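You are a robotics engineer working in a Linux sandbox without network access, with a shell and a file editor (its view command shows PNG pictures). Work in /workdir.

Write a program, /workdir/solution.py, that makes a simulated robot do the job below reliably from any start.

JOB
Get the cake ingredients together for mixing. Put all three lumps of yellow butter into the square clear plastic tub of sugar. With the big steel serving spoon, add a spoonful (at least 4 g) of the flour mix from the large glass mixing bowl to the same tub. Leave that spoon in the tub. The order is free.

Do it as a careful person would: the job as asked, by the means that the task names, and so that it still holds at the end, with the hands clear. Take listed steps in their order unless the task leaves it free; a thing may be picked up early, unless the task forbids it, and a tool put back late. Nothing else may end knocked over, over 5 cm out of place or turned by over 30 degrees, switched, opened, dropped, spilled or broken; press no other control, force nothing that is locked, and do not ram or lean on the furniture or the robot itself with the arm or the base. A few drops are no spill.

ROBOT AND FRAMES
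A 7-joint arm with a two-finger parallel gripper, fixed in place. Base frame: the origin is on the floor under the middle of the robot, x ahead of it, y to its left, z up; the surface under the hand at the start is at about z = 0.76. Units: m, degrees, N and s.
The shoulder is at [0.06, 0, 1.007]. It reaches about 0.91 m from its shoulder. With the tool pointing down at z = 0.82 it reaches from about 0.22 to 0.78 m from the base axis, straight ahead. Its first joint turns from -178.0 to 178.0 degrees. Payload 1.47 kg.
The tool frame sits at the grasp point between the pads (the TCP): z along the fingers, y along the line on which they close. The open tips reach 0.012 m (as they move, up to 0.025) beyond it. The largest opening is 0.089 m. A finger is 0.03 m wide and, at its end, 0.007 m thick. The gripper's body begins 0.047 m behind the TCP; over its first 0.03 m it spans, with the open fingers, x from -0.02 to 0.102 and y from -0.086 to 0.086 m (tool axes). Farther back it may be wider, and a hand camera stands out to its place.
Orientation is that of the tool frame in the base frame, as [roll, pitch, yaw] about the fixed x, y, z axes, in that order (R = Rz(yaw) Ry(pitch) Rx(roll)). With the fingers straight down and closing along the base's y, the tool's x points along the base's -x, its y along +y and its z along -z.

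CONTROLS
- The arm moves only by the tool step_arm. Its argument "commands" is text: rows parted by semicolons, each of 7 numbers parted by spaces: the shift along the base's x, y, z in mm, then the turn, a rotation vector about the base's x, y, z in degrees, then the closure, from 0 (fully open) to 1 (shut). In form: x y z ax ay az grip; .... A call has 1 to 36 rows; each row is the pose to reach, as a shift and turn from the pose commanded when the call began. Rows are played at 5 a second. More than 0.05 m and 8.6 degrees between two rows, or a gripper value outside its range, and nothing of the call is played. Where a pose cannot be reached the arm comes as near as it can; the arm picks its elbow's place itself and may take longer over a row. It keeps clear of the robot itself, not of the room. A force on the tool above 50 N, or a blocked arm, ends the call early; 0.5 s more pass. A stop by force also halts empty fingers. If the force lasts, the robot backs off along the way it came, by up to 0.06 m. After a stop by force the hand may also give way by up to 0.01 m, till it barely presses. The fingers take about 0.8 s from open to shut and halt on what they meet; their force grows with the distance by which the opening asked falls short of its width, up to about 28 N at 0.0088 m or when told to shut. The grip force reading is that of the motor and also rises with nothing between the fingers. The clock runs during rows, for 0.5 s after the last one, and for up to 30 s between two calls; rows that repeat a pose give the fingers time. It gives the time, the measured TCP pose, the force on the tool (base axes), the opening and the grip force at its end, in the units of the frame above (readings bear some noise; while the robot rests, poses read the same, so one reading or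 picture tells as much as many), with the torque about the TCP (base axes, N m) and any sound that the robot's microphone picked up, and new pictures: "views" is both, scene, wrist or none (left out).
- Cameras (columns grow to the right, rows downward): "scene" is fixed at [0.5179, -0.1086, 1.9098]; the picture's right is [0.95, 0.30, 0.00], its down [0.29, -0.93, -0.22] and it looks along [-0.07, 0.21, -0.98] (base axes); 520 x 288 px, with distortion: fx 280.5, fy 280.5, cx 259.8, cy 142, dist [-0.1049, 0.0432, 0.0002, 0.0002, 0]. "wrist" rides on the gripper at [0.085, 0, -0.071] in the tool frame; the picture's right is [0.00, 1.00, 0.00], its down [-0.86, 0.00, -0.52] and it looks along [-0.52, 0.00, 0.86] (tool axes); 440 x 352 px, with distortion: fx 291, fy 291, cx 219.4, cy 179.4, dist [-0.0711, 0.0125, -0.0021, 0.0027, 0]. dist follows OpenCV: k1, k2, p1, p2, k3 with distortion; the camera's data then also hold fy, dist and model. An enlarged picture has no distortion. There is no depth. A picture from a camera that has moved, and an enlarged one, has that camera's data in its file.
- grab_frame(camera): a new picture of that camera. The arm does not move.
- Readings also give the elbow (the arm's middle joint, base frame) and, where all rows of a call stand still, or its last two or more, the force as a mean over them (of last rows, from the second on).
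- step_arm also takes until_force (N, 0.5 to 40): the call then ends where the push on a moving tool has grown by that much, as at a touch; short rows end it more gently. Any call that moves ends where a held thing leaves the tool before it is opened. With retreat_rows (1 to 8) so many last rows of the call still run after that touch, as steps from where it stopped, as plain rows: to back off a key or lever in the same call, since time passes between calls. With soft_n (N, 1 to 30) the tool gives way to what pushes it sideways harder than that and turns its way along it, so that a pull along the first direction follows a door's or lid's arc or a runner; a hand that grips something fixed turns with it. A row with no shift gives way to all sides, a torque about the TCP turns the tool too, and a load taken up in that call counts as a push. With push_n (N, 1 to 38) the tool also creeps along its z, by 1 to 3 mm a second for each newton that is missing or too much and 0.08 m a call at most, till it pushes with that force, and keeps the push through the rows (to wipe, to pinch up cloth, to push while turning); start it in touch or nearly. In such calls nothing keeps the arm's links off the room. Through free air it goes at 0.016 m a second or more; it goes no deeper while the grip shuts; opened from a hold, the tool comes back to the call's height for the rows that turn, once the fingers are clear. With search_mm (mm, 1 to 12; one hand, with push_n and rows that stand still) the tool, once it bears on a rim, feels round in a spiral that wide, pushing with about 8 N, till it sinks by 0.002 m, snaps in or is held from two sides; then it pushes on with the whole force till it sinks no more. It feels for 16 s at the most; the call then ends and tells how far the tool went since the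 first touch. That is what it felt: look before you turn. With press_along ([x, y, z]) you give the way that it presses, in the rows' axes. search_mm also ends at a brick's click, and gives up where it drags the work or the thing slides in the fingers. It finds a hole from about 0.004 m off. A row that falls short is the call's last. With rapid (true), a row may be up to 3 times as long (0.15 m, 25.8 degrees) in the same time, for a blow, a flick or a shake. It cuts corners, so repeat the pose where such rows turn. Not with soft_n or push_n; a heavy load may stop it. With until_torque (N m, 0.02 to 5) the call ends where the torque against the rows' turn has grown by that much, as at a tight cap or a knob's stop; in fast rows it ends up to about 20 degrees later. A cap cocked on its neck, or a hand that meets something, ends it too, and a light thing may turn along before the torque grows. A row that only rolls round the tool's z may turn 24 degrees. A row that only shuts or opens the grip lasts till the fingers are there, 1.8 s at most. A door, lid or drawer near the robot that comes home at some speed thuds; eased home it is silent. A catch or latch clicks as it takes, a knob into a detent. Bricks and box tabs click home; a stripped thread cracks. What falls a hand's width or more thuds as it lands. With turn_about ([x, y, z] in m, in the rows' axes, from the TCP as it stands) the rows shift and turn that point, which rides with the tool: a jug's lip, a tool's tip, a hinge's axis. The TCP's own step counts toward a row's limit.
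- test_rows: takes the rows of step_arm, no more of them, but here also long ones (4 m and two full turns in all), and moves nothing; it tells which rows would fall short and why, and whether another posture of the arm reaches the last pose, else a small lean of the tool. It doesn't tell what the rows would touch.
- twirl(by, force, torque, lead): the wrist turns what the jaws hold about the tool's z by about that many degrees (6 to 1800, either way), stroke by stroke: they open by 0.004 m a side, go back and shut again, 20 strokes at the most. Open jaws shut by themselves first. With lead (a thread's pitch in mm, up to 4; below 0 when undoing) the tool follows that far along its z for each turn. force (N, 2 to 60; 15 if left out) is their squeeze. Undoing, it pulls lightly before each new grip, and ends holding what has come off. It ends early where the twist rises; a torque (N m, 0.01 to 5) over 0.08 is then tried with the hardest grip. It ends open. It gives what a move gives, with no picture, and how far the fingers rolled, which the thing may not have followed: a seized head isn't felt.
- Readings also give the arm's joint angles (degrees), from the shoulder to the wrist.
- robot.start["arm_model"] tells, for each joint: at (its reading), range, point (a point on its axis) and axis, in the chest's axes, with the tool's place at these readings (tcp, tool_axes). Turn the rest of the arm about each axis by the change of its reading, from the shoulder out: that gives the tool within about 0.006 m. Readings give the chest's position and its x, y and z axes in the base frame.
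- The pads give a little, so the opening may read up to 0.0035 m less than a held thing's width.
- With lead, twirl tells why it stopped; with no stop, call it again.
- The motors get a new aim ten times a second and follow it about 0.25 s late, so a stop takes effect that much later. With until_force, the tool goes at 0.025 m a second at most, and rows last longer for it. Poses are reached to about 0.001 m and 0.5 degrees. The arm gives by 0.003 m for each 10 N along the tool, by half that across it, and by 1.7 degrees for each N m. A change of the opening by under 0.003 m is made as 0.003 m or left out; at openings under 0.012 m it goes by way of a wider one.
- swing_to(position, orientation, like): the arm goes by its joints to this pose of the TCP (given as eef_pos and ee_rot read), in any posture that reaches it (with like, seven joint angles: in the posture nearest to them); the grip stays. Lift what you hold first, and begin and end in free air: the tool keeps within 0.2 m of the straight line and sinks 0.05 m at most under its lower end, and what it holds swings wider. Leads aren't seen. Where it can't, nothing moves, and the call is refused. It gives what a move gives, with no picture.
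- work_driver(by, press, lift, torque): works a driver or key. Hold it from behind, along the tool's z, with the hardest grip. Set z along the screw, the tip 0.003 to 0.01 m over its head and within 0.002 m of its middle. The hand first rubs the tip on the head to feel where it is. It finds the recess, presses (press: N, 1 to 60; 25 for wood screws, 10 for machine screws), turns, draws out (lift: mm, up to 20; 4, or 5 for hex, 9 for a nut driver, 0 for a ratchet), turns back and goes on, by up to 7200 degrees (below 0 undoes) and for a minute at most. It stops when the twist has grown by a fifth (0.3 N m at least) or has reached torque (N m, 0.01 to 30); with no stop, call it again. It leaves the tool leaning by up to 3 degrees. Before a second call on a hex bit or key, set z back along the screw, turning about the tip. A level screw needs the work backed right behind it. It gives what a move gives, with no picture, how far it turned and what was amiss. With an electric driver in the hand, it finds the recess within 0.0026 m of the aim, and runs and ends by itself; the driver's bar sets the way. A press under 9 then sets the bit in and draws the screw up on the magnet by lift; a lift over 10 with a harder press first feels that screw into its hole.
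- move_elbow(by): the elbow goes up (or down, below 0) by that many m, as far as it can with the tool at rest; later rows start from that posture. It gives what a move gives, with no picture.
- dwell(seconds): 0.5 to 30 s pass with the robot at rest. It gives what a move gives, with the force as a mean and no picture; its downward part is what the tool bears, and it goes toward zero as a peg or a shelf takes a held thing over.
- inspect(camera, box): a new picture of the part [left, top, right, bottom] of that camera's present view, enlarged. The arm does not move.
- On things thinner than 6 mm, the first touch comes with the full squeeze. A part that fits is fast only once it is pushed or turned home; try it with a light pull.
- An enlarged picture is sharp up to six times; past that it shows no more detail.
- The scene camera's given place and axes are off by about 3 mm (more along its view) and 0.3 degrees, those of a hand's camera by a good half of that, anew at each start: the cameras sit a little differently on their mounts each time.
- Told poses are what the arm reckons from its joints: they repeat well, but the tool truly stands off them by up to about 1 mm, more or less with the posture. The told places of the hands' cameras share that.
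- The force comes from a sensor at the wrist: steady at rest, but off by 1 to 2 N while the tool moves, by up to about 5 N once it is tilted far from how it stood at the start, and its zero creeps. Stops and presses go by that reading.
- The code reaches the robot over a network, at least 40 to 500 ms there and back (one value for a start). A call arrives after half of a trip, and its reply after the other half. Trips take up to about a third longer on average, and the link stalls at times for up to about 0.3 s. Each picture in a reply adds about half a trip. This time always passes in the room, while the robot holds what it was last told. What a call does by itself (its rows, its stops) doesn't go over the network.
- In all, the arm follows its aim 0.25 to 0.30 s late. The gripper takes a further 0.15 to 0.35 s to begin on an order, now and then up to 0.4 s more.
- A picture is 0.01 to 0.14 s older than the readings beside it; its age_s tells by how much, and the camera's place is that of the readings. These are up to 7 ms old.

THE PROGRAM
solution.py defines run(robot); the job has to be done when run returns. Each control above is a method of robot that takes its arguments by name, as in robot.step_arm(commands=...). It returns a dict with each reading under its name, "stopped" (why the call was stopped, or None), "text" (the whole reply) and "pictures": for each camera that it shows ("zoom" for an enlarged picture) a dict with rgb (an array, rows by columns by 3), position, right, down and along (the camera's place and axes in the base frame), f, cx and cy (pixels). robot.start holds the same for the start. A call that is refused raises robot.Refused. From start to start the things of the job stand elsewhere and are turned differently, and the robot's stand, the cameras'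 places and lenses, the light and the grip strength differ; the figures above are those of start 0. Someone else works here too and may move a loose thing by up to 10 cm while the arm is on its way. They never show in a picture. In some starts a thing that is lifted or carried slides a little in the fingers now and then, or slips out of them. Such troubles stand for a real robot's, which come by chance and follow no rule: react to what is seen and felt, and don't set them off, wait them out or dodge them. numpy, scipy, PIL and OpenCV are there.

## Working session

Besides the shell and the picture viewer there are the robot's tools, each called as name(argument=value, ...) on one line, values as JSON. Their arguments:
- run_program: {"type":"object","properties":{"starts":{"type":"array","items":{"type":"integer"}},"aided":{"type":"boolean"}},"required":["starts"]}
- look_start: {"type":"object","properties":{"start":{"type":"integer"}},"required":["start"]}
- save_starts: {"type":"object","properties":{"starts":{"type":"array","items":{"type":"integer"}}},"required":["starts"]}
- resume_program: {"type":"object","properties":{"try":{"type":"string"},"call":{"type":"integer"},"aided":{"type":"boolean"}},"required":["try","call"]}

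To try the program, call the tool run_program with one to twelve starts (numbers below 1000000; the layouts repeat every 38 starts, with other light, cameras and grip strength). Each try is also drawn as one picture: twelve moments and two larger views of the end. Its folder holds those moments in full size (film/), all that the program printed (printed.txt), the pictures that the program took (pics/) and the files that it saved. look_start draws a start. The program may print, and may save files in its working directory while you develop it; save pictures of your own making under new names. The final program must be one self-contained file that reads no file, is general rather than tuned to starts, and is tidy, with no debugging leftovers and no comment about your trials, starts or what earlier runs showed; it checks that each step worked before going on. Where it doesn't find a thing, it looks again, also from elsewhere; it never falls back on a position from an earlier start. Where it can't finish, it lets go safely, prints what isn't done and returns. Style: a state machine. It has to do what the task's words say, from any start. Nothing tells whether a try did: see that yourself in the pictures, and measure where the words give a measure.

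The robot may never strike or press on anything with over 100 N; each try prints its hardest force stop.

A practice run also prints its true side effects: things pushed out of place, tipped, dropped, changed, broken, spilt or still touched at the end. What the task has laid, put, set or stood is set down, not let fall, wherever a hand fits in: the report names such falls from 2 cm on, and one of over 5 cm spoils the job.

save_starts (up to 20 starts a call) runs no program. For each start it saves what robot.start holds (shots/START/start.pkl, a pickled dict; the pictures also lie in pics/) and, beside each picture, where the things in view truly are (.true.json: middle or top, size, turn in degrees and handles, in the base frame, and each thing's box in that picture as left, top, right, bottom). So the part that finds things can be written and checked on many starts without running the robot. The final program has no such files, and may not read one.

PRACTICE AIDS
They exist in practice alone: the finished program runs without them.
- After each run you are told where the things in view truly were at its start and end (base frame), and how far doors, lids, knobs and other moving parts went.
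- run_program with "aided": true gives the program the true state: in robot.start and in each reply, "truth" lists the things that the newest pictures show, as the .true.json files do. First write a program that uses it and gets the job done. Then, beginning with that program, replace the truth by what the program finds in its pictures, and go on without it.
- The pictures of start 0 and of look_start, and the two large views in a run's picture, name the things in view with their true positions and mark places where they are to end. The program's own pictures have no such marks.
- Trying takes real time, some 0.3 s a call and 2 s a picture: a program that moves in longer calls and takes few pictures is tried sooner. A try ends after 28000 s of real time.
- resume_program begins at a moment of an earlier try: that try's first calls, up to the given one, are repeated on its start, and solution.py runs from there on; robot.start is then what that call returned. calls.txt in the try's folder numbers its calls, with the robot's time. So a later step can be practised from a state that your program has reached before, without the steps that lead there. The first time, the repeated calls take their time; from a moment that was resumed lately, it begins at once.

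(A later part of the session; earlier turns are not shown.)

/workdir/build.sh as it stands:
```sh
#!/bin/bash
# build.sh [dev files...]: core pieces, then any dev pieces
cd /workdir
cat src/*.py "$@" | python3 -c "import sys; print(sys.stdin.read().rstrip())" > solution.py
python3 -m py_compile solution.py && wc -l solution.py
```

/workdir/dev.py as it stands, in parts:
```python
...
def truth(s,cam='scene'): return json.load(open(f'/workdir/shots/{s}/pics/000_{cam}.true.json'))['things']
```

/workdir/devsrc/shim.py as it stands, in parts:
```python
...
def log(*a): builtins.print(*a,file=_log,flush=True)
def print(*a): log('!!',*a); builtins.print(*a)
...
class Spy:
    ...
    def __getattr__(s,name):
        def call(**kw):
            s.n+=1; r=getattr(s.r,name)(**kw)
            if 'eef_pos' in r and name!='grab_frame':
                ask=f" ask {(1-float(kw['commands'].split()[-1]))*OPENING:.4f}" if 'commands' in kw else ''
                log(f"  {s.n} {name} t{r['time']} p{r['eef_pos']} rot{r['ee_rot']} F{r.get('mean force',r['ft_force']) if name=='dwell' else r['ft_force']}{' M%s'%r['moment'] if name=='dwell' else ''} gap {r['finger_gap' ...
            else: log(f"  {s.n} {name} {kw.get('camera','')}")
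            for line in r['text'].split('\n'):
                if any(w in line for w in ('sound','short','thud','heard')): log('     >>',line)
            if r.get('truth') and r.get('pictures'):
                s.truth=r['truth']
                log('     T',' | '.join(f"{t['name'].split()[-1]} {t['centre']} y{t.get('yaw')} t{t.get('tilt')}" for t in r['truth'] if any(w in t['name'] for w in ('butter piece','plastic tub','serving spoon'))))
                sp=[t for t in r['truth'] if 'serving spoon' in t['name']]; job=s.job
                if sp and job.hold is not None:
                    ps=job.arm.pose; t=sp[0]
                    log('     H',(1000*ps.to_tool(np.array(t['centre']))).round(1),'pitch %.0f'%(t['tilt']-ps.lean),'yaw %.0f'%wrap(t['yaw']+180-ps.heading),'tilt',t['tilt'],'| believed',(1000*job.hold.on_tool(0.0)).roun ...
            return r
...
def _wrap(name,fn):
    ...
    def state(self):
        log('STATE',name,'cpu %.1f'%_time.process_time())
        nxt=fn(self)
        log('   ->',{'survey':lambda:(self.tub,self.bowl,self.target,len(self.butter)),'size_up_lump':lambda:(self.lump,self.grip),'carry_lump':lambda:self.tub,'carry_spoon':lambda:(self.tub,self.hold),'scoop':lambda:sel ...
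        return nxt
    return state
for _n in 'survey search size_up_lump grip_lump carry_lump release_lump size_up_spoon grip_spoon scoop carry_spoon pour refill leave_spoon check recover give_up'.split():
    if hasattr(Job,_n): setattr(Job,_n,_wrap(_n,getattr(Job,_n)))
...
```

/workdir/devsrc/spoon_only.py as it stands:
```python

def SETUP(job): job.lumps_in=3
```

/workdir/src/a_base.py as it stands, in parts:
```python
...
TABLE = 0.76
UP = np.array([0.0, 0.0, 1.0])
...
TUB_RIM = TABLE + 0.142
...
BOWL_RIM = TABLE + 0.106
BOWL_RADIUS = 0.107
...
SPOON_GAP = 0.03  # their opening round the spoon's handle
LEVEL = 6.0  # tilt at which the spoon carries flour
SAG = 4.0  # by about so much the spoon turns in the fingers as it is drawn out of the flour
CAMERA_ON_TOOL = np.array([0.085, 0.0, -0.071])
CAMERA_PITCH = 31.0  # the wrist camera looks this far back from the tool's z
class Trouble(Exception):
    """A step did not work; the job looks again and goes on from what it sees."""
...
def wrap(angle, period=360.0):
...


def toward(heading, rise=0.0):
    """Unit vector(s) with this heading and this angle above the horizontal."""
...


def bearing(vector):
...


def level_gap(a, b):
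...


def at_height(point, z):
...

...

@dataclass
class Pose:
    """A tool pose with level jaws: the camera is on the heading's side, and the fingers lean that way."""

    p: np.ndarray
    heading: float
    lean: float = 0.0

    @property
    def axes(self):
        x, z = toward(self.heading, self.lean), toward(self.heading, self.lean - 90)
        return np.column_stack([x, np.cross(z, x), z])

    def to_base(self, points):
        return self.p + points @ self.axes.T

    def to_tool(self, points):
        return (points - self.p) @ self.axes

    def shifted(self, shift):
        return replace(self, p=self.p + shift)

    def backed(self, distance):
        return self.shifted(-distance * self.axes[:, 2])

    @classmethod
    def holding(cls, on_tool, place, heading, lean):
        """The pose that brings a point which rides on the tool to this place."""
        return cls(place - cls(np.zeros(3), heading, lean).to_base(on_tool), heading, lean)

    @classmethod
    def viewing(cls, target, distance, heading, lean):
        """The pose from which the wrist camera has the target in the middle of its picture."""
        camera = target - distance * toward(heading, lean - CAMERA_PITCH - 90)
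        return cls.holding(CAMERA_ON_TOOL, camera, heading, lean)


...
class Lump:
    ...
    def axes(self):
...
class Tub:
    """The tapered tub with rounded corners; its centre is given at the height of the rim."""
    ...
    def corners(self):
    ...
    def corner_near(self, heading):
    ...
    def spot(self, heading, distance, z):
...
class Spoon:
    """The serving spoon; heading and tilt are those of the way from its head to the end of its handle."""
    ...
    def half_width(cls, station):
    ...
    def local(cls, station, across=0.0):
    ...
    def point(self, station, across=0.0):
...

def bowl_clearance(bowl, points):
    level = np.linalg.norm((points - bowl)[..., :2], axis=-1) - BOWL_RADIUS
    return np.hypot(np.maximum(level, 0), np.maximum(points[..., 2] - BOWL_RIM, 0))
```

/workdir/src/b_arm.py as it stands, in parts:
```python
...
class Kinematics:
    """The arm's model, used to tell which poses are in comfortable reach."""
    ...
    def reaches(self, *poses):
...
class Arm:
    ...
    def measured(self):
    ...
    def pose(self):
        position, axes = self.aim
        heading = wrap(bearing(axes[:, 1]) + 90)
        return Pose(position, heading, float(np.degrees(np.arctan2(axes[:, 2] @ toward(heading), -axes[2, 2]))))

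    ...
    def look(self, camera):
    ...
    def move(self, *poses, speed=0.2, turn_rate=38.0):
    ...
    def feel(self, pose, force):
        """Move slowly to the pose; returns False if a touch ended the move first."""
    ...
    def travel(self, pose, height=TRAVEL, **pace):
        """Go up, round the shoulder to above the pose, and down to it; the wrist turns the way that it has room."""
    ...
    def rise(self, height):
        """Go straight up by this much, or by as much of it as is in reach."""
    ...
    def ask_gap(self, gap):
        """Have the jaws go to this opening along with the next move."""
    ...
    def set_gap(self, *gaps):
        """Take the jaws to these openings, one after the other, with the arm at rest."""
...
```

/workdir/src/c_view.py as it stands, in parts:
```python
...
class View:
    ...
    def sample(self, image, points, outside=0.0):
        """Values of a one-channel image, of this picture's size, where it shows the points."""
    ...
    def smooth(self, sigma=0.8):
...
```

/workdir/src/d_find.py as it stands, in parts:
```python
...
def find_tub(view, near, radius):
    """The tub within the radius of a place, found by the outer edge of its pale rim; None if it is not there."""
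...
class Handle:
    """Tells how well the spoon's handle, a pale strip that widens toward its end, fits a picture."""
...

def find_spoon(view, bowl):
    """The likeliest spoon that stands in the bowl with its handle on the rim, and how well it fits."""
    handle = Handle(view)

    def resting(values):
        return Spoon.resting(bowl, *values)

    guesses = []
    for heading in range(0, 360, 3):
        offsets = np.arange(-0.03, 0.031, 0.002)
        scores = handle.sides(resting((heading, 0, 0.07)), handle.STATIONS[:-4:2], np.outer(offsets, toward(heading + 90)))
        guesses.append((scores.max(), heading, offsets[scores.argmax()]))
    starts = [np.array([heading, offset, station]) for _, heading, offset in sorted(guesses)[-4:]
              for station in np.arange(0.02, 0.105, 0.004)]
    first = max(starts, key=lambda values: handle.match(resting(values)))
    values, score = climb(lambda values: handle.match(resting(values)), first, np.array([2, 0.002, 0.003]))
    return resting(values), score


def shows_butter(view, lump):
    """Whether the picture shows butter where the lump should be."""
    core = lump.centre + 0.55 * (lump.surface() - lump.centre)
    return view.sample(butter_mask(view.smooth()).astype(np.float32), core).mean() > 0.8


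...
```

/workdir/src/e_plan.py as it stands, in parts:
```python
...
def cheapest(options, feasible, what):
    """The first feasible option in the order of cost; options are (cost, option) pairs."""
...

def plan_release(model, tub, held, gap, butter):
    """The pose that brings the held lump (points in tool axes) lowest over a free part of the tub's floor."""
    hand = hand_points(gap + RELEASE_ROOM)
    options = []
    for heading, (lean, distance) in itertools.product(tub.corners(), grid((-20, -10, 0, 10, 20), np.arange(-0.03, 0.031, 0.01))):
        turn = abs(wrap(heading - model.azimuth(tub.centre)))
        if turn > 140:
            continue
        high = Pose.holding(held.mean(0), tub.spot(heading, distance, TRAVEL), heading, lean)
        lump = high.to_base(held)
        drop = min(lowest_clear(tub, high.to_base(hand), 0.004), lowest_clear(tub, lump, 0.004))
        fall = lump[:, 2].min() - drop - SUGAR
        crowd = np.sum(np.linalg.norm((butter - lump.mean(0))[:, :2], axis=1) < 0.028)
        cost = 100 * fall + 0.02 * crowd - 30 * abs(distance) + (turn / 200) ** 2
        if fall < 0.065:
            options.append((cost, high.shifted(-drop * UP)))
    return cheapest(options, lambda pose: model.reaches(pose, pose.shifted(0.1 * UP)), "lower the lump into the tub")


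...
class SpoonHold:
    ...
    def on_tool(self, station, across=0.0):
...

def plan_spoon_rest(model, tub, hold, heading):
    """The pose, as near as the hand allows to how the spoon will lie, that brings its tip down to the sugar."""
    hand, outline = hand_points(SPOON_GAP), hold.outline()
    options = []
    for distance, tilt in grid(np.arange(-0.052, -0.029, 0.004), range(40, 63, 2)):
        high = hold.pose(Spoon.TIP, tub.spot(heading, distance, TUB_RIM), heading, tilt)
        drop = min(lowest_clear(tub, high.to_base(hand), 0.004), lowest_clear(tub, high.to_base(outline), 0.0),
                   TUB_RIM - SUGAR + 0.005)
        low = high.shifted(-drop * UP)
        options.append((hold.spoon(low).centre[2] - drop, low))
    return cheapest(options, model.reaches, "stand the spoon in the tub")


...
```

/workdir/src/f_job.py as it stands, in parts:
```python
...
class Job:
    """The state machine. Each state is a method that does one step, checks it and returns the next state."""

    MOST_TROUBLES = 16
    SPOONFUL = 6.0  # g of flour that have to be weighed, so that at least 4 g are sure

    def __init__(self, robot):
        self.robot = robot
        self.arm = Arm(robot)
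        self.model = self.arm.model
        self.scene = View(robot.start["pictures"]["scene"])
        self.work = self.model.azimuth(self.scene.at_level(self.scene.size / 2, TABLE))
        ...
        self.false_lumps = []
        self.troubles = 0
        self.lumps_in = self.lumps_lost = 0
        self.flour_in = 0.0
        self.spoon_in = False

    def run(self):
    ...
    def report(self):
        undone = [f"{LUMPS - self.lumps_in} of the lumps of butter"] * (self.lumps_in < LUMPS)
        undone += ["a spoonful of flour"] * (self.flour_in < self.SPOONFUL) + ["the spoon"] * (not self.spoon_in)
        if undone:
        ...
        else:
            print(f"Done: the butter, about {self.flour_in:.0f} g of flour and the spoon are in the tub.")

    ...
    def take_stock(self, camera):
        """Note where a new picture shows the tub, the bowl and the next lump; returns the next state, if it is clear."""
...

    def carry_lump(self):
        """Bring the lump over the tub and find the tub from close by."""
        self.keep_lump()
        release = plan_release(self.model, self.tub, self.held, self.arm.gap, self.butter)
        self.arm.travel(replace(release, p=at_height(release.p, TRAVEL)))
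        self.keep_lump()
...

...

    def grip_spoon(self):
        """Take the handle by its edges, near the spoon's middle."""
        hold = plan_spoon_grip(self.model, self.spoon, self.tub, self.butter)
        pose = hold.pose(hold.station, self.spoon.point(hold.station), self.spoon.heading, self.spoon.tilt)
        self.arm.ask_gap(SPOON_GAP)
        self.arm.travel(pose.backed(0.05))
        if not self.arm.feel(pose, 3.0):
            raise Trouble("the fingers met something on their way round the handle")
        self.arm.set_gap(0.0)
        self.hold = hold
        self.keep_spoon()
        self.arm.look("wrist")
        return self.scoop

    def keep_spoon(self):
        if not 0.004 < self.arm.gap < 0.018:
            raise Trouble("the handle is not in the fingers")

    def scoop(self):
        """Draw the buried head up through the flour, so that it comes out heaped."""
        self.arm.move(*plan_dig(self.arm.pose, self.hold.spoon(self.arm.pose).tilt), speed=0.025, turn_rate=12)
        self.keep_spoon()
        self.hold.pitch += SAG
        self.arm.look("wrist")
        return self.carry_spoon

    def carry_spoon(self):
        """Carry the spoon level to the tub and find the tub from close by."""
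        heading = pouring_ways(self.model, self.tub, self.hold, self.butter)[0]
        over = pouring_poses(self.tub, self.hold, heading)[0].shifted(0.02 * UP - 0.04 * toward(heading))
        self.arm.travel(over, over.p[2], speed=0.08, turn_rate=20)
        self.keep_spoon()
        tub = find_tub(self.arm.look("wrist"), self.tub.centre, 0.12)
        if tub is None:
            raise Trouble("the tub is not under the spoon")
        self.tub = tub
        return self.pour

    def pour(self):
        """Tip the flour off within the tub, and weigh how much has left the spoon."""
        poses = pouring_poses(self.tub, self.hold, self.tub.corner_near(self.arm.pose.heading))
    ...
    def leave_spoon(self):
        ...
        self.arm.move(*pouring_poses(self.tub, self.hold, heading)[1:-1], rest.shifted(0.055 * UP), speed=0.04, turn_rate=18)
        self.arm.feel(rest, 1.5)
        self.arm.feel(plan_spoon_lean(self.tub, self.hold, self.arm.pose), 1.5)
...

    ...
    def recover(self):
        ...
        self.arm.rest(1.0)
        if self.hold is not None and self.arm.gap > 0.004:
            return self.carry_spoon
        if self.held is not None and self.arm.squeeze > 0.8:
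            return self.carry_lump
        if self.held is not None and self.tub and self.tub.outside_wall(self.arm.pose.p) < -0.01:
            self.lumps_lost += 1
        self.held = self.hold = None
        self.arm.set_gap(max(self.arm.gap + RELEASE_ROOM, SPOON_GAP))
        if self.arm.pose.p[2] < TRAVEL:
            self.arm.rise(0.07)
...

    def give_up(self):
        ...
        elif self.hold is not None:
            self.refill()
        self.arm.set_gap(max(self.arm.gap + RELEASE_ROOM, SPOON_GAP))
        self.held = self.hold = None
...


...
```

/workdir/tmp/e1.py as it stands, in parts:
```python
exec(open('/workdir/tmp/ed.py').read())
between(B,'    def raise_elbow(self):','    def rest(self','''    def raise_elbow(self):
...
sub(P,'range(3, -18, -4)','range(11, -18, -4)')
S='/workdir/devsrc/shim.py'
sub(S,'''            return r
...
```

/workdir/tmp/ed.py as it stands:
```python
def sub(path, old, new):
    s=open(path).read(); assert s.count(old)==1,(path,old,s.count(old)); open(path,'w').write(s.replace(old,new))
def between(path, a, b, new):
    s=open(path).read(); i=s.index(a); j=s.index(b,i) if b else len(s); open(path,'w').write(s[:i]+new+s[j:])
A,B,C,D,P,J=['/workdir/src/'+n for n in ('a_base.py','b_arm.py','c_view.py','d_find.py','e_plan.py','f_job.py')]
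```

```bash
cd /workdir; cp -r src tmp/src_019; cat > tmp/e2.py <<'EOF'
exec(open('/workdir/tmp/ed.py').read())
# ---- base
between(A,'LEVEL = 6.0','CAMERA_ON_TOOL','''CARRY = TUB_RIM + 0.055  # height at which the spoon's head is carried
LEVEL = 2.0  # tilt at which the spoon carries flour over the table
SETTLE = 14.0  # tilt at which loose flour drops off over the bowl
SPILLING = 34.0  # tilt beyond which too little of it may be left
SAG = 4.0  # by about so much the spoon swivels in the fingers as it is drawn out of the flour
''')
sub(A,'''    @classmethod
    def holding(cls''','''    @classmethod
    def of(cls, position, axes):
        heading = wrap(bearing(axes[:, 1]) + 90)
        return cls(position, heading, float(np.degrees(np.arctan2(axes[:, 2] @ toward(heading), -axes[2, 2]))))

    @classmethod
    def holding(cls''')
between(B,'        position, axes = self.aim\n        heading = wrap','    @property\n    def angles','        return Pose.of(*self.aim)\n\n')
between(A,'    @classmethod\n    def resting','    @classmethod\n    def half_width','''    @classmethod
    def resting(cls, middle, radius, floor, heading, offset, station):
        """In a vessel: its tip is at the height of the floor, and this station is on the rim round the middle,
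        with the handle so far to the left of it."""
        rim = middle + 0.003 * UP + offset * toward(heading + 90) + np.sqrt(radius**2 - offset**2) * toward(heading)
        length, _, arch = cls.local(station) - cls.local(cls.TIP)
        tilt = np.degrees(np.arcsin(min((rim[2] - floor) / length, 1.0)) - np.arctan2(arch, length))
        return cls(rim - cls(np.zeros(3), heading, tilt).point(station), heading, tilt)

''')
sub(A,'def bowl_clearance','''@dataclass
class SpoonHold:
    """How the spoon sits in the fingers: by how much it is steeper than the tool leans.

    The handle tapers, so it is held by the front edges of the pads, and there it swivels when it slides.
    """

    pitch: float

    STATION = 0.03
    PIVOT = np.array([0.02, 0.0, 0.004])

    def spoon(self, pose):
        spoon = Spoon(np.zeros(3), pose.heading, pose.lean + self.pitch)
        return replace(spoon, centre=pose.to_base(self.PIVOT) - spoon.point(self.STATION))

    def pose(self, station, place, heading, tilt):
        """The tool pose that brings a station of the spoon to this place, with this heading and tilt."""
        pose = Pose(np.zeros(3), heading, tilt - self.pitch)
        return pose.shifted(place - self.spoon(pose).point(station))

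    def outline(self):
        """Points on the spoon, in tool axes."""
        pose, stations = Pose(np.zeros(3), 0.0), np.arange(Spoon.TIP, Spoon.END, 0.005)
        points = self.spoon(pose).point(stations, np.outer([-1, 0, 1], Spoon.half_width(stations)))
        return pose.to_tool(points.reshape(-1, 3))


def bowl_clearance''')
# ---- find
between(D,'def find_spoon','    guesses = []','''def find_spoon(view, middle, radius=BOWL_RADIUS - 0.003, floor=TABLE + 0.006):
    """The likeliest spoon that stands in a vessel with its handle on the rim, and how well it fits."""
    handle = Handle(view)

    def resting(values):
        return Spoon.resting(middle, radius, floor, *values)

''')
sub(D,'def shows_butter','''def find_load(view, pose):
    """How the held spoon sits in the fingers if it carries flour; None if its head shows bare.

    Between the fingers the head mirrors the shaded foot of a heap, as a dark band right behind the bright neck.
    """
    shade = np.log(view.smooth(0.7).max(-1) + 0.05)
    across = np.arange(-0.004, 0.0041, 0.001)[:, None, None] + np.array([[-0.002], [0], [0.002]])

    def darkening(hold):
        neck, band = (view.sample(shade, hold.spoon(pose).point(np.arange(*stations, 0.002), across), np.nan)
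                      for stations in ((-0.046, -0.028), (-0.062, -0.05)))
        return np.nan_to_num(neck.mean((1, 2), keepdims=True) - band).mean((1, 2)).max()

    hold = max(map(SpoonHold, np.arange(-4, 38, 0.5)), key=darkening)
    return hold if darkening(hold) > 0.55 else None


def shows_butter''')
# ---- plans
between(P,'@dataclass\nclass SpoonHold','def plan_spoon_rest','''def within_reach(model, hold, station, place, heading, tilt):
    """The pose that brings a station of the spoon to a place, tilted no more beyond this than the reach demands."""
    poses = (hold.pose(station, place, heading, tilt + more) for more in range(0, 31, 3))
    return cheapest(enumerate(poses), model.reaches, "reach there with the spoon")


def plan_spoon_grip(model, spoon):
    """The hold and its pose. A tool that leans less than the spoon has the head in its camera's view."""
    def feasible(option):
        hold, pose = option
        return model.reaches(pose, pose.backed(0.06), hold.pose(Spoon.HEAD, dug_out(spoon), spoon.heading, SETTLE - SAG - 5))

    holds = [SpoonHold(pitch) for pitch in range(8, -9, -2)]
    poses = [hold.pose(hold.STATION, spoon.point(hold.STATION), spoon.heading, spoon.tilt) for hold in holds]
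    return cheapest(enumerate(zip(holds, poses)), feasible, "grip the spoon")


def dug_out(spoon):
    """Where the head of a spoon that is stuck in the flour comes out of it."""
    return at_height(spoon.point(Spoon.HEAD) - 0.025 * toward(spoon.heading), BOWL_RIM)


def plan_dig(model, hold, pose):
    """Poses that draw the buried head up and out of the flour until the spoon is nearly level."""
    spoon = hold.spoon(pose)
    places, tilts = np.linspace(spoon.point(Spoon.HEAD), dug_out(spoon), 4), np.linspace(spoon.tilt, SETTLE - SAG - 5, 4)
    return [within_reach(model, hold, Spoon.HEAD, place, spoon.heading, tilt) for place, tilt in zip(places[1:], tilts[1:])]


def plan_plunge(model, hold, bowl, heading):
    """Poses that take the held spoon from above the bowl down along its own length, deep into the flour."""
    tip, tilt = at_height(bowl - 0.045 * toward(heading), TABLE + 0.014), 42.0
    return [within_reach(model, hold, Spoon.TIP, tip + back * toward(heading, tilt), heading, tilt) for back in (0.075, 0)]


def over_bowl(model, bowl):
    return at_height(bowl - 0.045 * toward(model.azimuth(bowl)), CARRY)


def plan_turn(model, hold, pose, bowl, heading):
    """Poses that raise the spoon's head over the bowl and turn the spoon about it to this heading."""
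    azimuth = model.azimuth(bowl)
    first, last = (azimuth + wrap(one - azimuth) for one in (pose.heading, heading))
    return [within_reach(model, hold, Spoon.HEAD, over_bowl(model, bowl), one, SETTLE)
            for one in np.linspace(first, last, int(abs(last - first) / 20) + 2)]


def plan_carry(model, hold, start, tub, heading):
    """Poses that take the spoon's head from a place straight to above the tub, as level as they can."""
    places = np.linspace(start, tub.spot(heading, -0.022, CARRY), 4)
    return [within_reach(model, hold, Spoon.HEAD, place, heading, LEVEL) for place in places]


def plan_pour(model, hold, tub, heading):
    """From flat to steep within the tub: the head sinks below the rim as it tilts."""
    steps = ((-0.042, 0.0, 12), (-0.04, -0.02, 24), (-0.038, -0.04, 40), (-0.035, -0.05, 60))
    return [within_reach(model, hold, Spoon.TIP, tub.spot(heading, distance, TUB_RIM + height), heading, tilt)
            for distance, height, tilt in steps]


def plan_heading(model, hold, bowl, tub, butter):
    """The corner of the tub over which the handle is to point: the spoon gets there level, and its tip finds room."""
    start, options = over_bowl(model, tub.centre if bowl is None else bowl), []
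    for heading in tub.corners():
        turns = [wrap(heading - model.azimuth(place)) for place in (start, tub.centre)]
        if max(np.abs(turns)) > 150:
            continue
        try:
            tilt = max(hold.spoon(pose).tilt for pose in plan_carry(model, hold, start, tub, heading))
            plan_pour(model, hold, tub, heading)
        except Trouble:
            continue
        crowd = np.sum(np.linalg.norm((butter - tub.spot(heading, -0.04, 0))[:, :2], axis=1) < 0.022)
        options.append((tilt / 5 + crowd / 25 + abs(abs(turns[0]) - 70) / 90, heading))
    return cheapest(options, np.isfinite, "bring the spoon to the tub")


''')
sub(P,'def plan_release(model, tub, held, gap, butter):','def plan_release(model, tub, held, gap, butter, spoon_heading):')
sub(P,'''over a free part of the tub's floor."""
''','''over a free part of the tub's floor,
    away from the corner that the spoon's tip will need."""
''')
sub(P,'''        cost = 100 * fall + 0.02 * crowd - 30 * abs(distance) + (turn / 200) ** 2
''','''        in_the_way = max(distance * np.cos(np.radians(heading - spoon_heading + 180)), 0)
        cost = 100 * fall + 0.02 * crowd - 30 * abs(distance) + 80 * in_the_way + (turn / 200) ** 2
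''')
# ---- job
sub(J,'''    SPOONFUL = 6.0  # g of flour that have to be weighed, so that at least 4 g are sure
''','''    MOST_REFILLS = 3
''')
sub(J,'''        self.troubles = 0
        self.lumps_in = self.lumps_lost = 0
        self.flour_in = 0.0
        self.spoon_in = False
''','''        self.troubles = self.refills = self.lumps_in = self.lumps_lost = 0
        self.flour_in = self.spoon_in = False
''')
sub(J,'(self.flour_in < self.SPOONFUL)','(not self.flour_in)')
sub(J,'print(f"Done: the butter, about {self.flour_in:.0f} g of flour and the spoon are in the tub.")','print("Done: the butter, a spoonful of flour and the spoon are in the tub.")')
sub(J,'''    def carry_lump(self):''','''    def release_pose(self):
        heading = plan_heading(self.model, SpoonHold(10.0), self.bowl, self.tub, self.butter)
        return plan_release(self.model, self.tub, self.held, self.arm.gap, self.butter, heading)

    def carry_lump(self):''')
s=open(J).read().replace('release = plan_release(self.model, self.tub, self.held, self.arm.gap, self.butter)\n','release = self.release_pose()\n'); open(J,'w').write(s)
between(J,'    def grip_spoon','        self.arm.feel(rest, 1.5)','''    def grip_spoon(self):
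        """Take the handle by its edges, near the spoon's middle."""
        hold, pose = plan_spoon_grip(self.model, self.spoon)
        self.arm.ask_gap(SPOON_GAP)
        self.arm.travel(pose.backed(0.05))
        if not self.arm.feel(pose, 3.0):
            raise Trouble("the fingers met something on their way round the handle")
        self.arm.set_gap(0.0)
        self.hold = hold
        self.keep_spoon()
        return self.scoop

    def keep_spoon(self):
        if not 0.004 < self.arm.gap < 0.018:
            raise Trouble("the handle is not in the fingers")

    def shows_flour(self, view):
        """Whether a wrist picture shows flour on the spoon; if so, note how the spoon sits in the fingers now."""
        self.keep_spoon()
        hold = find_load(view, Pose.of(*self.arm.measured()))
        self.hold = hold or self.hold
        return hold is not None

    def well_filled(self):
        return self.shows_flour(self.arm.look("wrist")) and self.hold.spoon(self.arm.pose).tilt < SPILLING

    def scoop(self):
        """Draw the buried head up through the flour, so that it comes out heaped."""
        self.arm.move(*plan_dig(self.model, self.hold, self.arm.pose), speed=0.025, turn_rate=12)
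        self.hold.pitch += SAG
        return self.level_spoon if self.well_filled() else self.refill

    def level_spoon(self):
        """Over the bowl, let loose flour drop off, turn the spoon the way that it will pour, and level it."""
        pitch = self.hold.pitch
        heading = plan_heading(self.model, self.hold, self.bowl, self.tub, self.butter)
        level = plan_carry(self.model, self.hold, over_bowl(self.model, self.bowl), self.tub, heading)[0]
        self.arm.move(*plan_turn(self.model, self.hold, self.arm.pose, self.bowl, heading), level, speed=0.08, turn_rate=30)
        if not self.well_filled():
            return self.refill
        return self.level_spoon if self.hold.pitch > pitch + 4 else self.carry_spoon

    def carry_spoon(self):
        """Carry the spoon straight to the tub, and look at both from there."""
        spoon = self.hold.spoon(self.arm.pose)
        self.arm.move(*plan_carry(self.model, self.hold, spoon.point(Spoon.HEAD), self.tub, spoon.heading), speed=0.13)
        view = self.arm.look("wrist")
        if not self.shows_flour(view):
            raise Trouble("the flour is no longer on the spoon")
        tub = find_tub(view, self.tub.centre, 0.12)
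        if tub is None:
            raise Trouble("the tub is not under the spoon")
        self.tub = tub
        return self.pour

    def pour(self):
        """Tip the flour off within the tub."""
        spoon = self.hold.spoon(self.arm.pose)
        heading = self.tub.corner_near(spoon.heading)
        above = plan_carry(self.model, self.hold, spoon.point(Spoon.HEAD), self.tub, heading)[-1]
        self.arm.move(above, *plan_pour(self.model, self.hold, self.tub, heading), speed=0.04, turn_rate=18)
        self.arm.rest(1.0)
        self.keep_spoon()
        self.flour_in = find_load(self.arm.look("wrist"), self.arm.pose) is None
        return self.leave_spoon

    def plunge(self):
        """Push the spoon back into the flour, from the side where it stood."""
        above, deep = plan_plunge(self.model, self.hold, self.bowl, self.spoon.heading)
        turn = plan_turn(self.model, self.hold, self.arm.pose, self.bowl, self.spoon.heading)
        self.arm.move(*turn, above, speed=0.08, turn_rate=30)
        self.arm.feel(deep, 6.0)
        self.keep_spoon()

    def refill(self):
        """Take a new spoonful."""
        self.refills += 1
        if self.refills > self.MOST_REFILLS:
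            print("refill: no flour shows on the spoon")
            return self.give_up
        self.plunge()
        self.hold.pitch -= SAG
        return self.scoop

    def leave_spoon(self):
        """Stand the spoon's tip on what is in the tub, lean the handle toward the rim and let go."""
        rest = plan_spoon_rest(self.model, self.tub, self.hold, self.arm.pose.heading)
        self.arm.move(rest.shifted(0.065 * UP), speed=0.04, turn_rate=18)
''')
sub(J,'            self.refill()\n','            self.plunge()\n')
sub(J,'''        if self.hold is not None and self.arm.gap > 0.004:
            return self.carry_spoon
''','''        if self.hold is not None and self.arm.gap > 0.004:
            if self.flour_in:
                return self.leave_spoon
            if self.hold.spoon(self.arm.pose).point(Spoon.TIP)[2] < TUB_RIM + 0.01:
                self.arm.rise(0.07)
            self.arm.move(*plan_turn(self.model, self.hold, self.arm.pose, self.bowl, self.arm.pose.heading), speed=0.1)
            self.take_stock("scene")
            return self.level_spoon
''')
S='/workdir/devsrc/shim.py'
sub(S,'job.hold.on_tool(0.0)','ps.to_tool(job.hold.spoon(ps).centre)')
sub(S,"grip_spoon scoop carry_spoon","grip_spoon scoop level_spoon carry_spoon")
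sub(S,"'scoop':lambda:self.hold,","'scoop':lambda:self.hold,'level_spoon':lambda:self.hold,")
EOF
python3 tmp/e2.py && ./build.sh devsrc/shim.py devsrc/spoon_only.py; cat > tmp/plan_test.py <<'EOF'
exec(open('/workdir/tmp/pre.py').read())
for s in range(38):
    st=start(s); m=Kinematics(st); T=truth(s); g=lambda n:[t for t in T if n in t['name']][0]
    bowl=at_height(g('bowl')['centre'],BOWL_RIM); tub=Tub(at_height(g('tub')['centre'],TUB_RIM),g('tub')['yaw'])
    sp=Spoon(np.array(g('spoon')['centre']),wrap(g('spoon')['yaw']+180),33.)
    t0=time.time()
    hold,pose=plan_spoon_grip(m,sp); dig=plan_dig(m,hold,pose); out=f"{s} rb {level_gap(bowl,m.shoulder):.2f} rt {level_gap(tub.centre,m.shoulder):.2f} pitch {hold.pitch}"
    for more in (4,14,24):
        h=SpoonHold(hold.pitch+more)
        try:
            hd=plan_heading(m,h,bowl,tub,np.zeros((0,3))); tl=lambda ps:max(round(h.spoon(p).tilt) for p in ps)
            rest=plan_spoon_rest(m,tub,h,hd); r=h.spoon(rest)
            out+=f" | +{more} turn {wrap(hd-m.azimuth(tub.centre)):4.0f} tilts {tl(plan_turn(m,h,dig[-1],bowl,hd))} {tl(plan_carry(m,h,over_bowl(m,bowl),tub,hd)):2d} pl {tl(plan_plunge(m,h,bowl,sp.heading))} rest {r.tilt:.0f} z{r.point(Spoon.TIP)[2]:.3f}"
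        except Trouble as e: out+=f' | +{more} {e}'
    print(out,'%.1fs'%(time.time()-t0))
EOF
python3 tmp/plan_test.py
```

```text
1454 solution.py
0 rb 0.60 rt 0.56 pitch 8 | +4 turn   45 tilts 14  2 pl 42 rest 54 z0.775 | +14 turn   45 tilts 17  2 pl 42 rest 52 z0.775 | +24 turn -135 tilts 26  2 pl 42 rest 50 z0.775 3.6s
1 rb 0.61 rt 0.55 pitch 8 | +4 turn   22 tilts 14  2 pl 42 rest 54 z0.775 | +14 turn  112 tilts 17  2 pl 42 rest 52 z0.775 | +24 turn  112 tilts 26  2 pl 42 rest 50 z0.775 3.9s
2 rb 0.61 rt 0.48 pitch 8 | +4 turn -101 tilts 14  2 pl 42 rest 54 z0.775 | +14 turn -101 tilts 17  2 pl 42 rest 52 z0.775 | +24 turn   79 tilts 26  2 pl 42 rest 50 z0.775 3.3s
3 rb 0.61 rt 0.50 pitch 8 | +4 turn -106 tilts 14  2 pl 42 rest 54 z0.775 | +14 turn -106 tilts 17  2 pl 42 rest 52 z0.775 | +24 turn -106 tilts 29  2 pl 42 rest 50 z0.775 4.1s
4 rb 0.60 rt 0.44 pitch 8 | +4 turn  -79 tilts 14  2 pl 42 rest 54 z0.775 | +14 turn  101 tilts 17  2 pl 42 rest 52 z0.775 | +24 turn  101 tilts 26  2 pl 42 rest 50 z0.775 3.3s
5 rb 0.64 rt 0.51 pitch 8 | +4 turn -113 tilts 17  2 pl 42 rest 54 z0.775 | +14 turn -113 tilts 26  2 pl 42 rest 52 z0.775 | +24 turn -113 tilts 35  2 pl 42 rest 50 z0.775 3.8s
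6 rb 0.65 rt 0.47 pitch 8 | +4 turn -149 tilts 17  2 pl 42 rest 54 z0.775 | +14 turn -149 tilts 26  2 pl 42 rest 52 z0.775 | +24 turn -149 tilts 35  2 pl 42 rest 50 z0.775 4.3s
7 rb 0.61 rt 0.45 pitch 8 | +4 turn   66 tilts 14  2 pl 42 rest 54 z0.775 | +14 turn   66 tilts 17  2 pl 42 rest 52 z0.775 | +24 turn   66 tilts 26  2 pl 42 rest 50 z0.775 3.5s
8 rb 0.60 rt 0.45 pitch 8 | +4 turn  -84 tilts 14  2 pl 42 rest 54 z0.775 | +14 turn   96 tilts 17  2 pl 42 rest 52 z0.775 | +24 turn   96 tilts 26  2 pl 42 rest 50 z0.775 3.2s
9 rb 0.65 rt 0.41 pitch 8 | +4 turn -109 tilts 17  2 pl 42 rest 54 z0.775 | +14 turn -109 tilts 26  2 pl 42 rest 52 z0.775 | +24 turn -109 tilts 35  2 pl 42 rest 50 z0.775 4.3s
10 rb 0.64 rt 0.47 pitch 8 | +4 turn -104 tilts 17  2 pl 42 rest 54 z0.775 | +14 turn -104 tilts 26  2 pl 42 rest 52 z0.775 | +24 turn -104 tilts 35  2 pl 42 rest 50 z0.775 3.9s
11 rb 0.60 rt 0.61 pitch 8 | +4 turn  -86 tilts 14  2 pl 42 rest 54 z0.775 | +14 turn   94 tilts 17  2 pl 42 rest 52 z0.775 | +24 turn   94 tilts 26  2 pl 42 rest 50 z0.775 4.5s
12 rb 0.61 rt 0.55 pitch 8 | +4 turn  -90 tilts 14  2 pl 42 rest 54 z0.775 | +14 turn  -90 tilts 17  2 pl 42 rest 52 z0.775 | +24 turn  -90 tilts 29  2 pl 42 rest 50 z0.775 4.4s
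13 rb 0.61 rt 0.54 pitch 8 | +4 turn   20 tilts 14  2 pl 42 rest 54 z0.775 | +14 turn  110 tilts 17  2 pl 42 rest 52 z0.775 | +24 turn  110 tilts 26  2 pl 42 rest 50 z0.775 3.8s
14 rb 0.65 rt 0.49 pitch 6 | +4 turn   64 tilts 14  2 pl 42 rest 54 z0.776 | +14 turn   64 tilts 26  2 pl 42 rest 52 z0.775 | +24 turn   64 tilts 35  2 pl 42 rest 50 z0.775 3.4s
15 rb 0.65 rt 0.43 pitch 6 | +4 turn -103 tilts 17  2 pl 42 rest 54 z0.776 | +14 turn -103 tilts 26  2 pl 42 rest 52 z0.775 | +24 turn -103 tilts 35  2 pl 42 rest 50 z0.775 4.5s
16 rb 0.61 rt 0.37 pitch 8 | +4 turn  -70 tilts 14  2 pl 42 rest 54 z0.775 | +14 turn  110 tilts 17  2 pl 42 rest 52 z0.775 | +24 turn  110 tilts 26  2 pl 42 rest 50 z0.775 3.6s
17 rb 0.60 rt 0.55 pitch 8 | +4 turn   52 tilts 14  2 pl 42 rest 54 z0.775 | +14 turn   52 tilts 17  2 pl 42 rest 52 z0.775 | +24 turn -128 tilts 26  2 pl 42 rest 50 z0.775 4.0s
18 rb 0.61 rt 0.54 pitch 8 | +4 turn   32 tilts 14  2 pl 42 rest 54 z0.775 | +14 turn -148 tilts 17  2 pl 42 rest 52 z0.775 | +24 turn -148 tilts 29  2 pl 42 rest 50 z0.775 4.1s
19 rb 0.61 rt 0.39 pitch 8 | +4 turn   52 tilts 14  2 pl 42 rest 54 z0.775 | +14 turn   52 tilts 17  2 pl 42 rest 52 z0.775 | +24 turn   52 tilts 26  2 pl 42 rest 50 z0.775 3.0s
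20 rb 0.59 rt 0.46 pitch 8 | +4 turn   35 tilts 14  2 pl 42 rest 54 z0.775 | +14 turn   35 tilts 17  2 pl 42 rest 52 z0.775 | +24 turn -145 tilts 26  2 pl 42 rest 50 z0.775 2.9s
21 rb 0.65 rt 0.48 pitch 6 | +4 turn  115 tilts 14  2 pl 42 rest 54 z0.776 | +14 turn  115 tilts 26  2 pl 42 rest 52 z0.775 | +24 turn  115 tilts 35  2 pl 42 rest 50 z0.775 4.2s
22 rb 0.65 rt 0.48 pitch 8 | +4 turn   39 tilts 14  2 pl 42 rest 54 z0.775 | +14 turn -141 tilts 26  2 pl 42 rest 52 z0.775 | +24 turn -141 tilts 38  2 pl 42 rest 50 z0.775 5.0s
23 rb 0.59 rt 0.57 pitch 8 | +4 turn   51 tilts 14  2 pl 42 rest 54 z0.775 | +14 turn -129 tilts 17  2 pl 42 rest 52 z0.775 | +24 turn -129 tilts 26  2 pl 42 rest 50 z0.775 4.7s
24 rb 0.61 rt 0.55 pitch 8 | +4 turn  -73 tilts 14  2 pl 42 rest 54 z0.775 | +14 turn  107 tilts 17  2 pl 42 rest 52 z0.775 | +24 turn  107 tilts 26  2 pl 42 rest 50 z0.775 3.5s
25 rb 0.60 rt 0.46 pitch 8 | +4 turn   32 tilts 14  2 pl 42 rest 54 z0.775 | +14 turn   32 tilts 17  2 pl 42 rest 52 z0.775 | +24 turn -148 tilts 26  2 pl 42 rest 50 z0.775 3.5s
26 rb 0.60 rt 0.58 pitch 8 | +4 turn   29 tilts 14  2 pl 42 rest 54 z0.775 | +14 turn  119 tilts 17  2 pl 42 rest 52 z0.775 | +24 turn  119 tilts 26  2 pl 42 rest 50 z0.775 3.9s
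27 rb 0.60 rt 0.38 pitch 8 | +4 turn   29 tilts 14  2 pl 42 rest 54 z0.775 | +14 turn   29 tilts 17  2 pl 42 rest 52 z0.775 | +24 turn  119 tilts 26  2 pl 42 rest 50 z0.775 3.7s
28 rb 0.59 rt 0.59 pitch 8 | +4 turn  -54 tilts 14  2 pl 42 rest 54 z0.775 | +14 turn  -54 tilts 17 14 pl 42 rest 52 z0.775 | +24 turn -144 tilts 26  2 pl 42 rest 50 z0.775 5.1s
29 rb 0.59 rt 0.55 pitch 8 | +4 turn  -98 tilts 14  2 pl 42 rest 54 z0.775 | +14 turn  -98 tilts 17  2 pl 42 rest 52 z0.775 | +24 turn  -98 tilts 26  2 pl 42 rest 50 z0.775 3.9s
30 rb 0.65 rt 0.43 pitch 6 | +4 turn  -82 tilts 17  2 pl 42 rest 54 z0.776 | +14 turn   98 tilts 26  2 pl 42 rest 52 z0.775 | +24 turn   98 tilts 35  2 pl 42 rest 50 z0.775 3.5s
31 rb 0.66 rt 0.67 pitch 4 | +4 turn   41 tilts 14 23 pl 42 rest 56 z0.776 | +14 turn   41 tilts 26 32 pl 42 rest 52 z0.775 | +24 no way was found to bring the spoon to the tub 6.7s
32 rb 0.65 rt 0.54 pitch 8 | +4 turn   43 tilts 17  2 pl 42 rest 54 z0.775 | +14 turn -137 tilts 26  2 pl 42 rest 52 z0.775 | +24 turn -137 tilts 35  2 pl 45 rest 50 z0.775 5.2s
33 rb 0.60 rt 0.51 pitch 8 | +4 turn   24 tilts 14  2 pl 42 rest 54 z0.775 | +14 turn   24 tilts 17  2 pl 42 rest 52 z0.775 | +24 turn  114 tilts 26  2 pl 42 rest 50 z0.775 2.8s
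34 rb 0.65 rt 0.63 pitch 8 | +4 turn   54 tilts 17 14 pl 42 rest 54 z0.775 | +14 turn   54 tilts 26 23 pl 42 rest 52 z0.775 | +24 no way was found to bring the spoon to the tub 4.2s
35 rb 0.63 rt 0.41 pitch 8 | +4 turn -120 tilts 14  2 pl 42 rest 54 z0.775 | +14 turn -120 tilts 23  2 pl 42 rest 52 z0.775 | +24 turn -120 tilts 32  2 pl 42 rest 50 z0.775 4.8s
36 rb 0.60 rt 0.40 pitch 8 | +4 turn  -85 tilts 14  2 pl 42 rest 54 z0.775 | +14 turn  -85 tilts 17  2 pl 42 rest 52 z0.775 | +24 turn   95 tilts 26  2 pl 42 rest 50 z0.775 3.1s
37 rb 0.66 rt 0.65 pitch 6 | +4 turn  -69 tilts 17 11 pl 42 rest 54 z0.776 | +14 turn  -69 tilts 26 26 pl 42 rest 52 z0.775 | +24 no way was found to bring the spoon to the tub 6.0s
```

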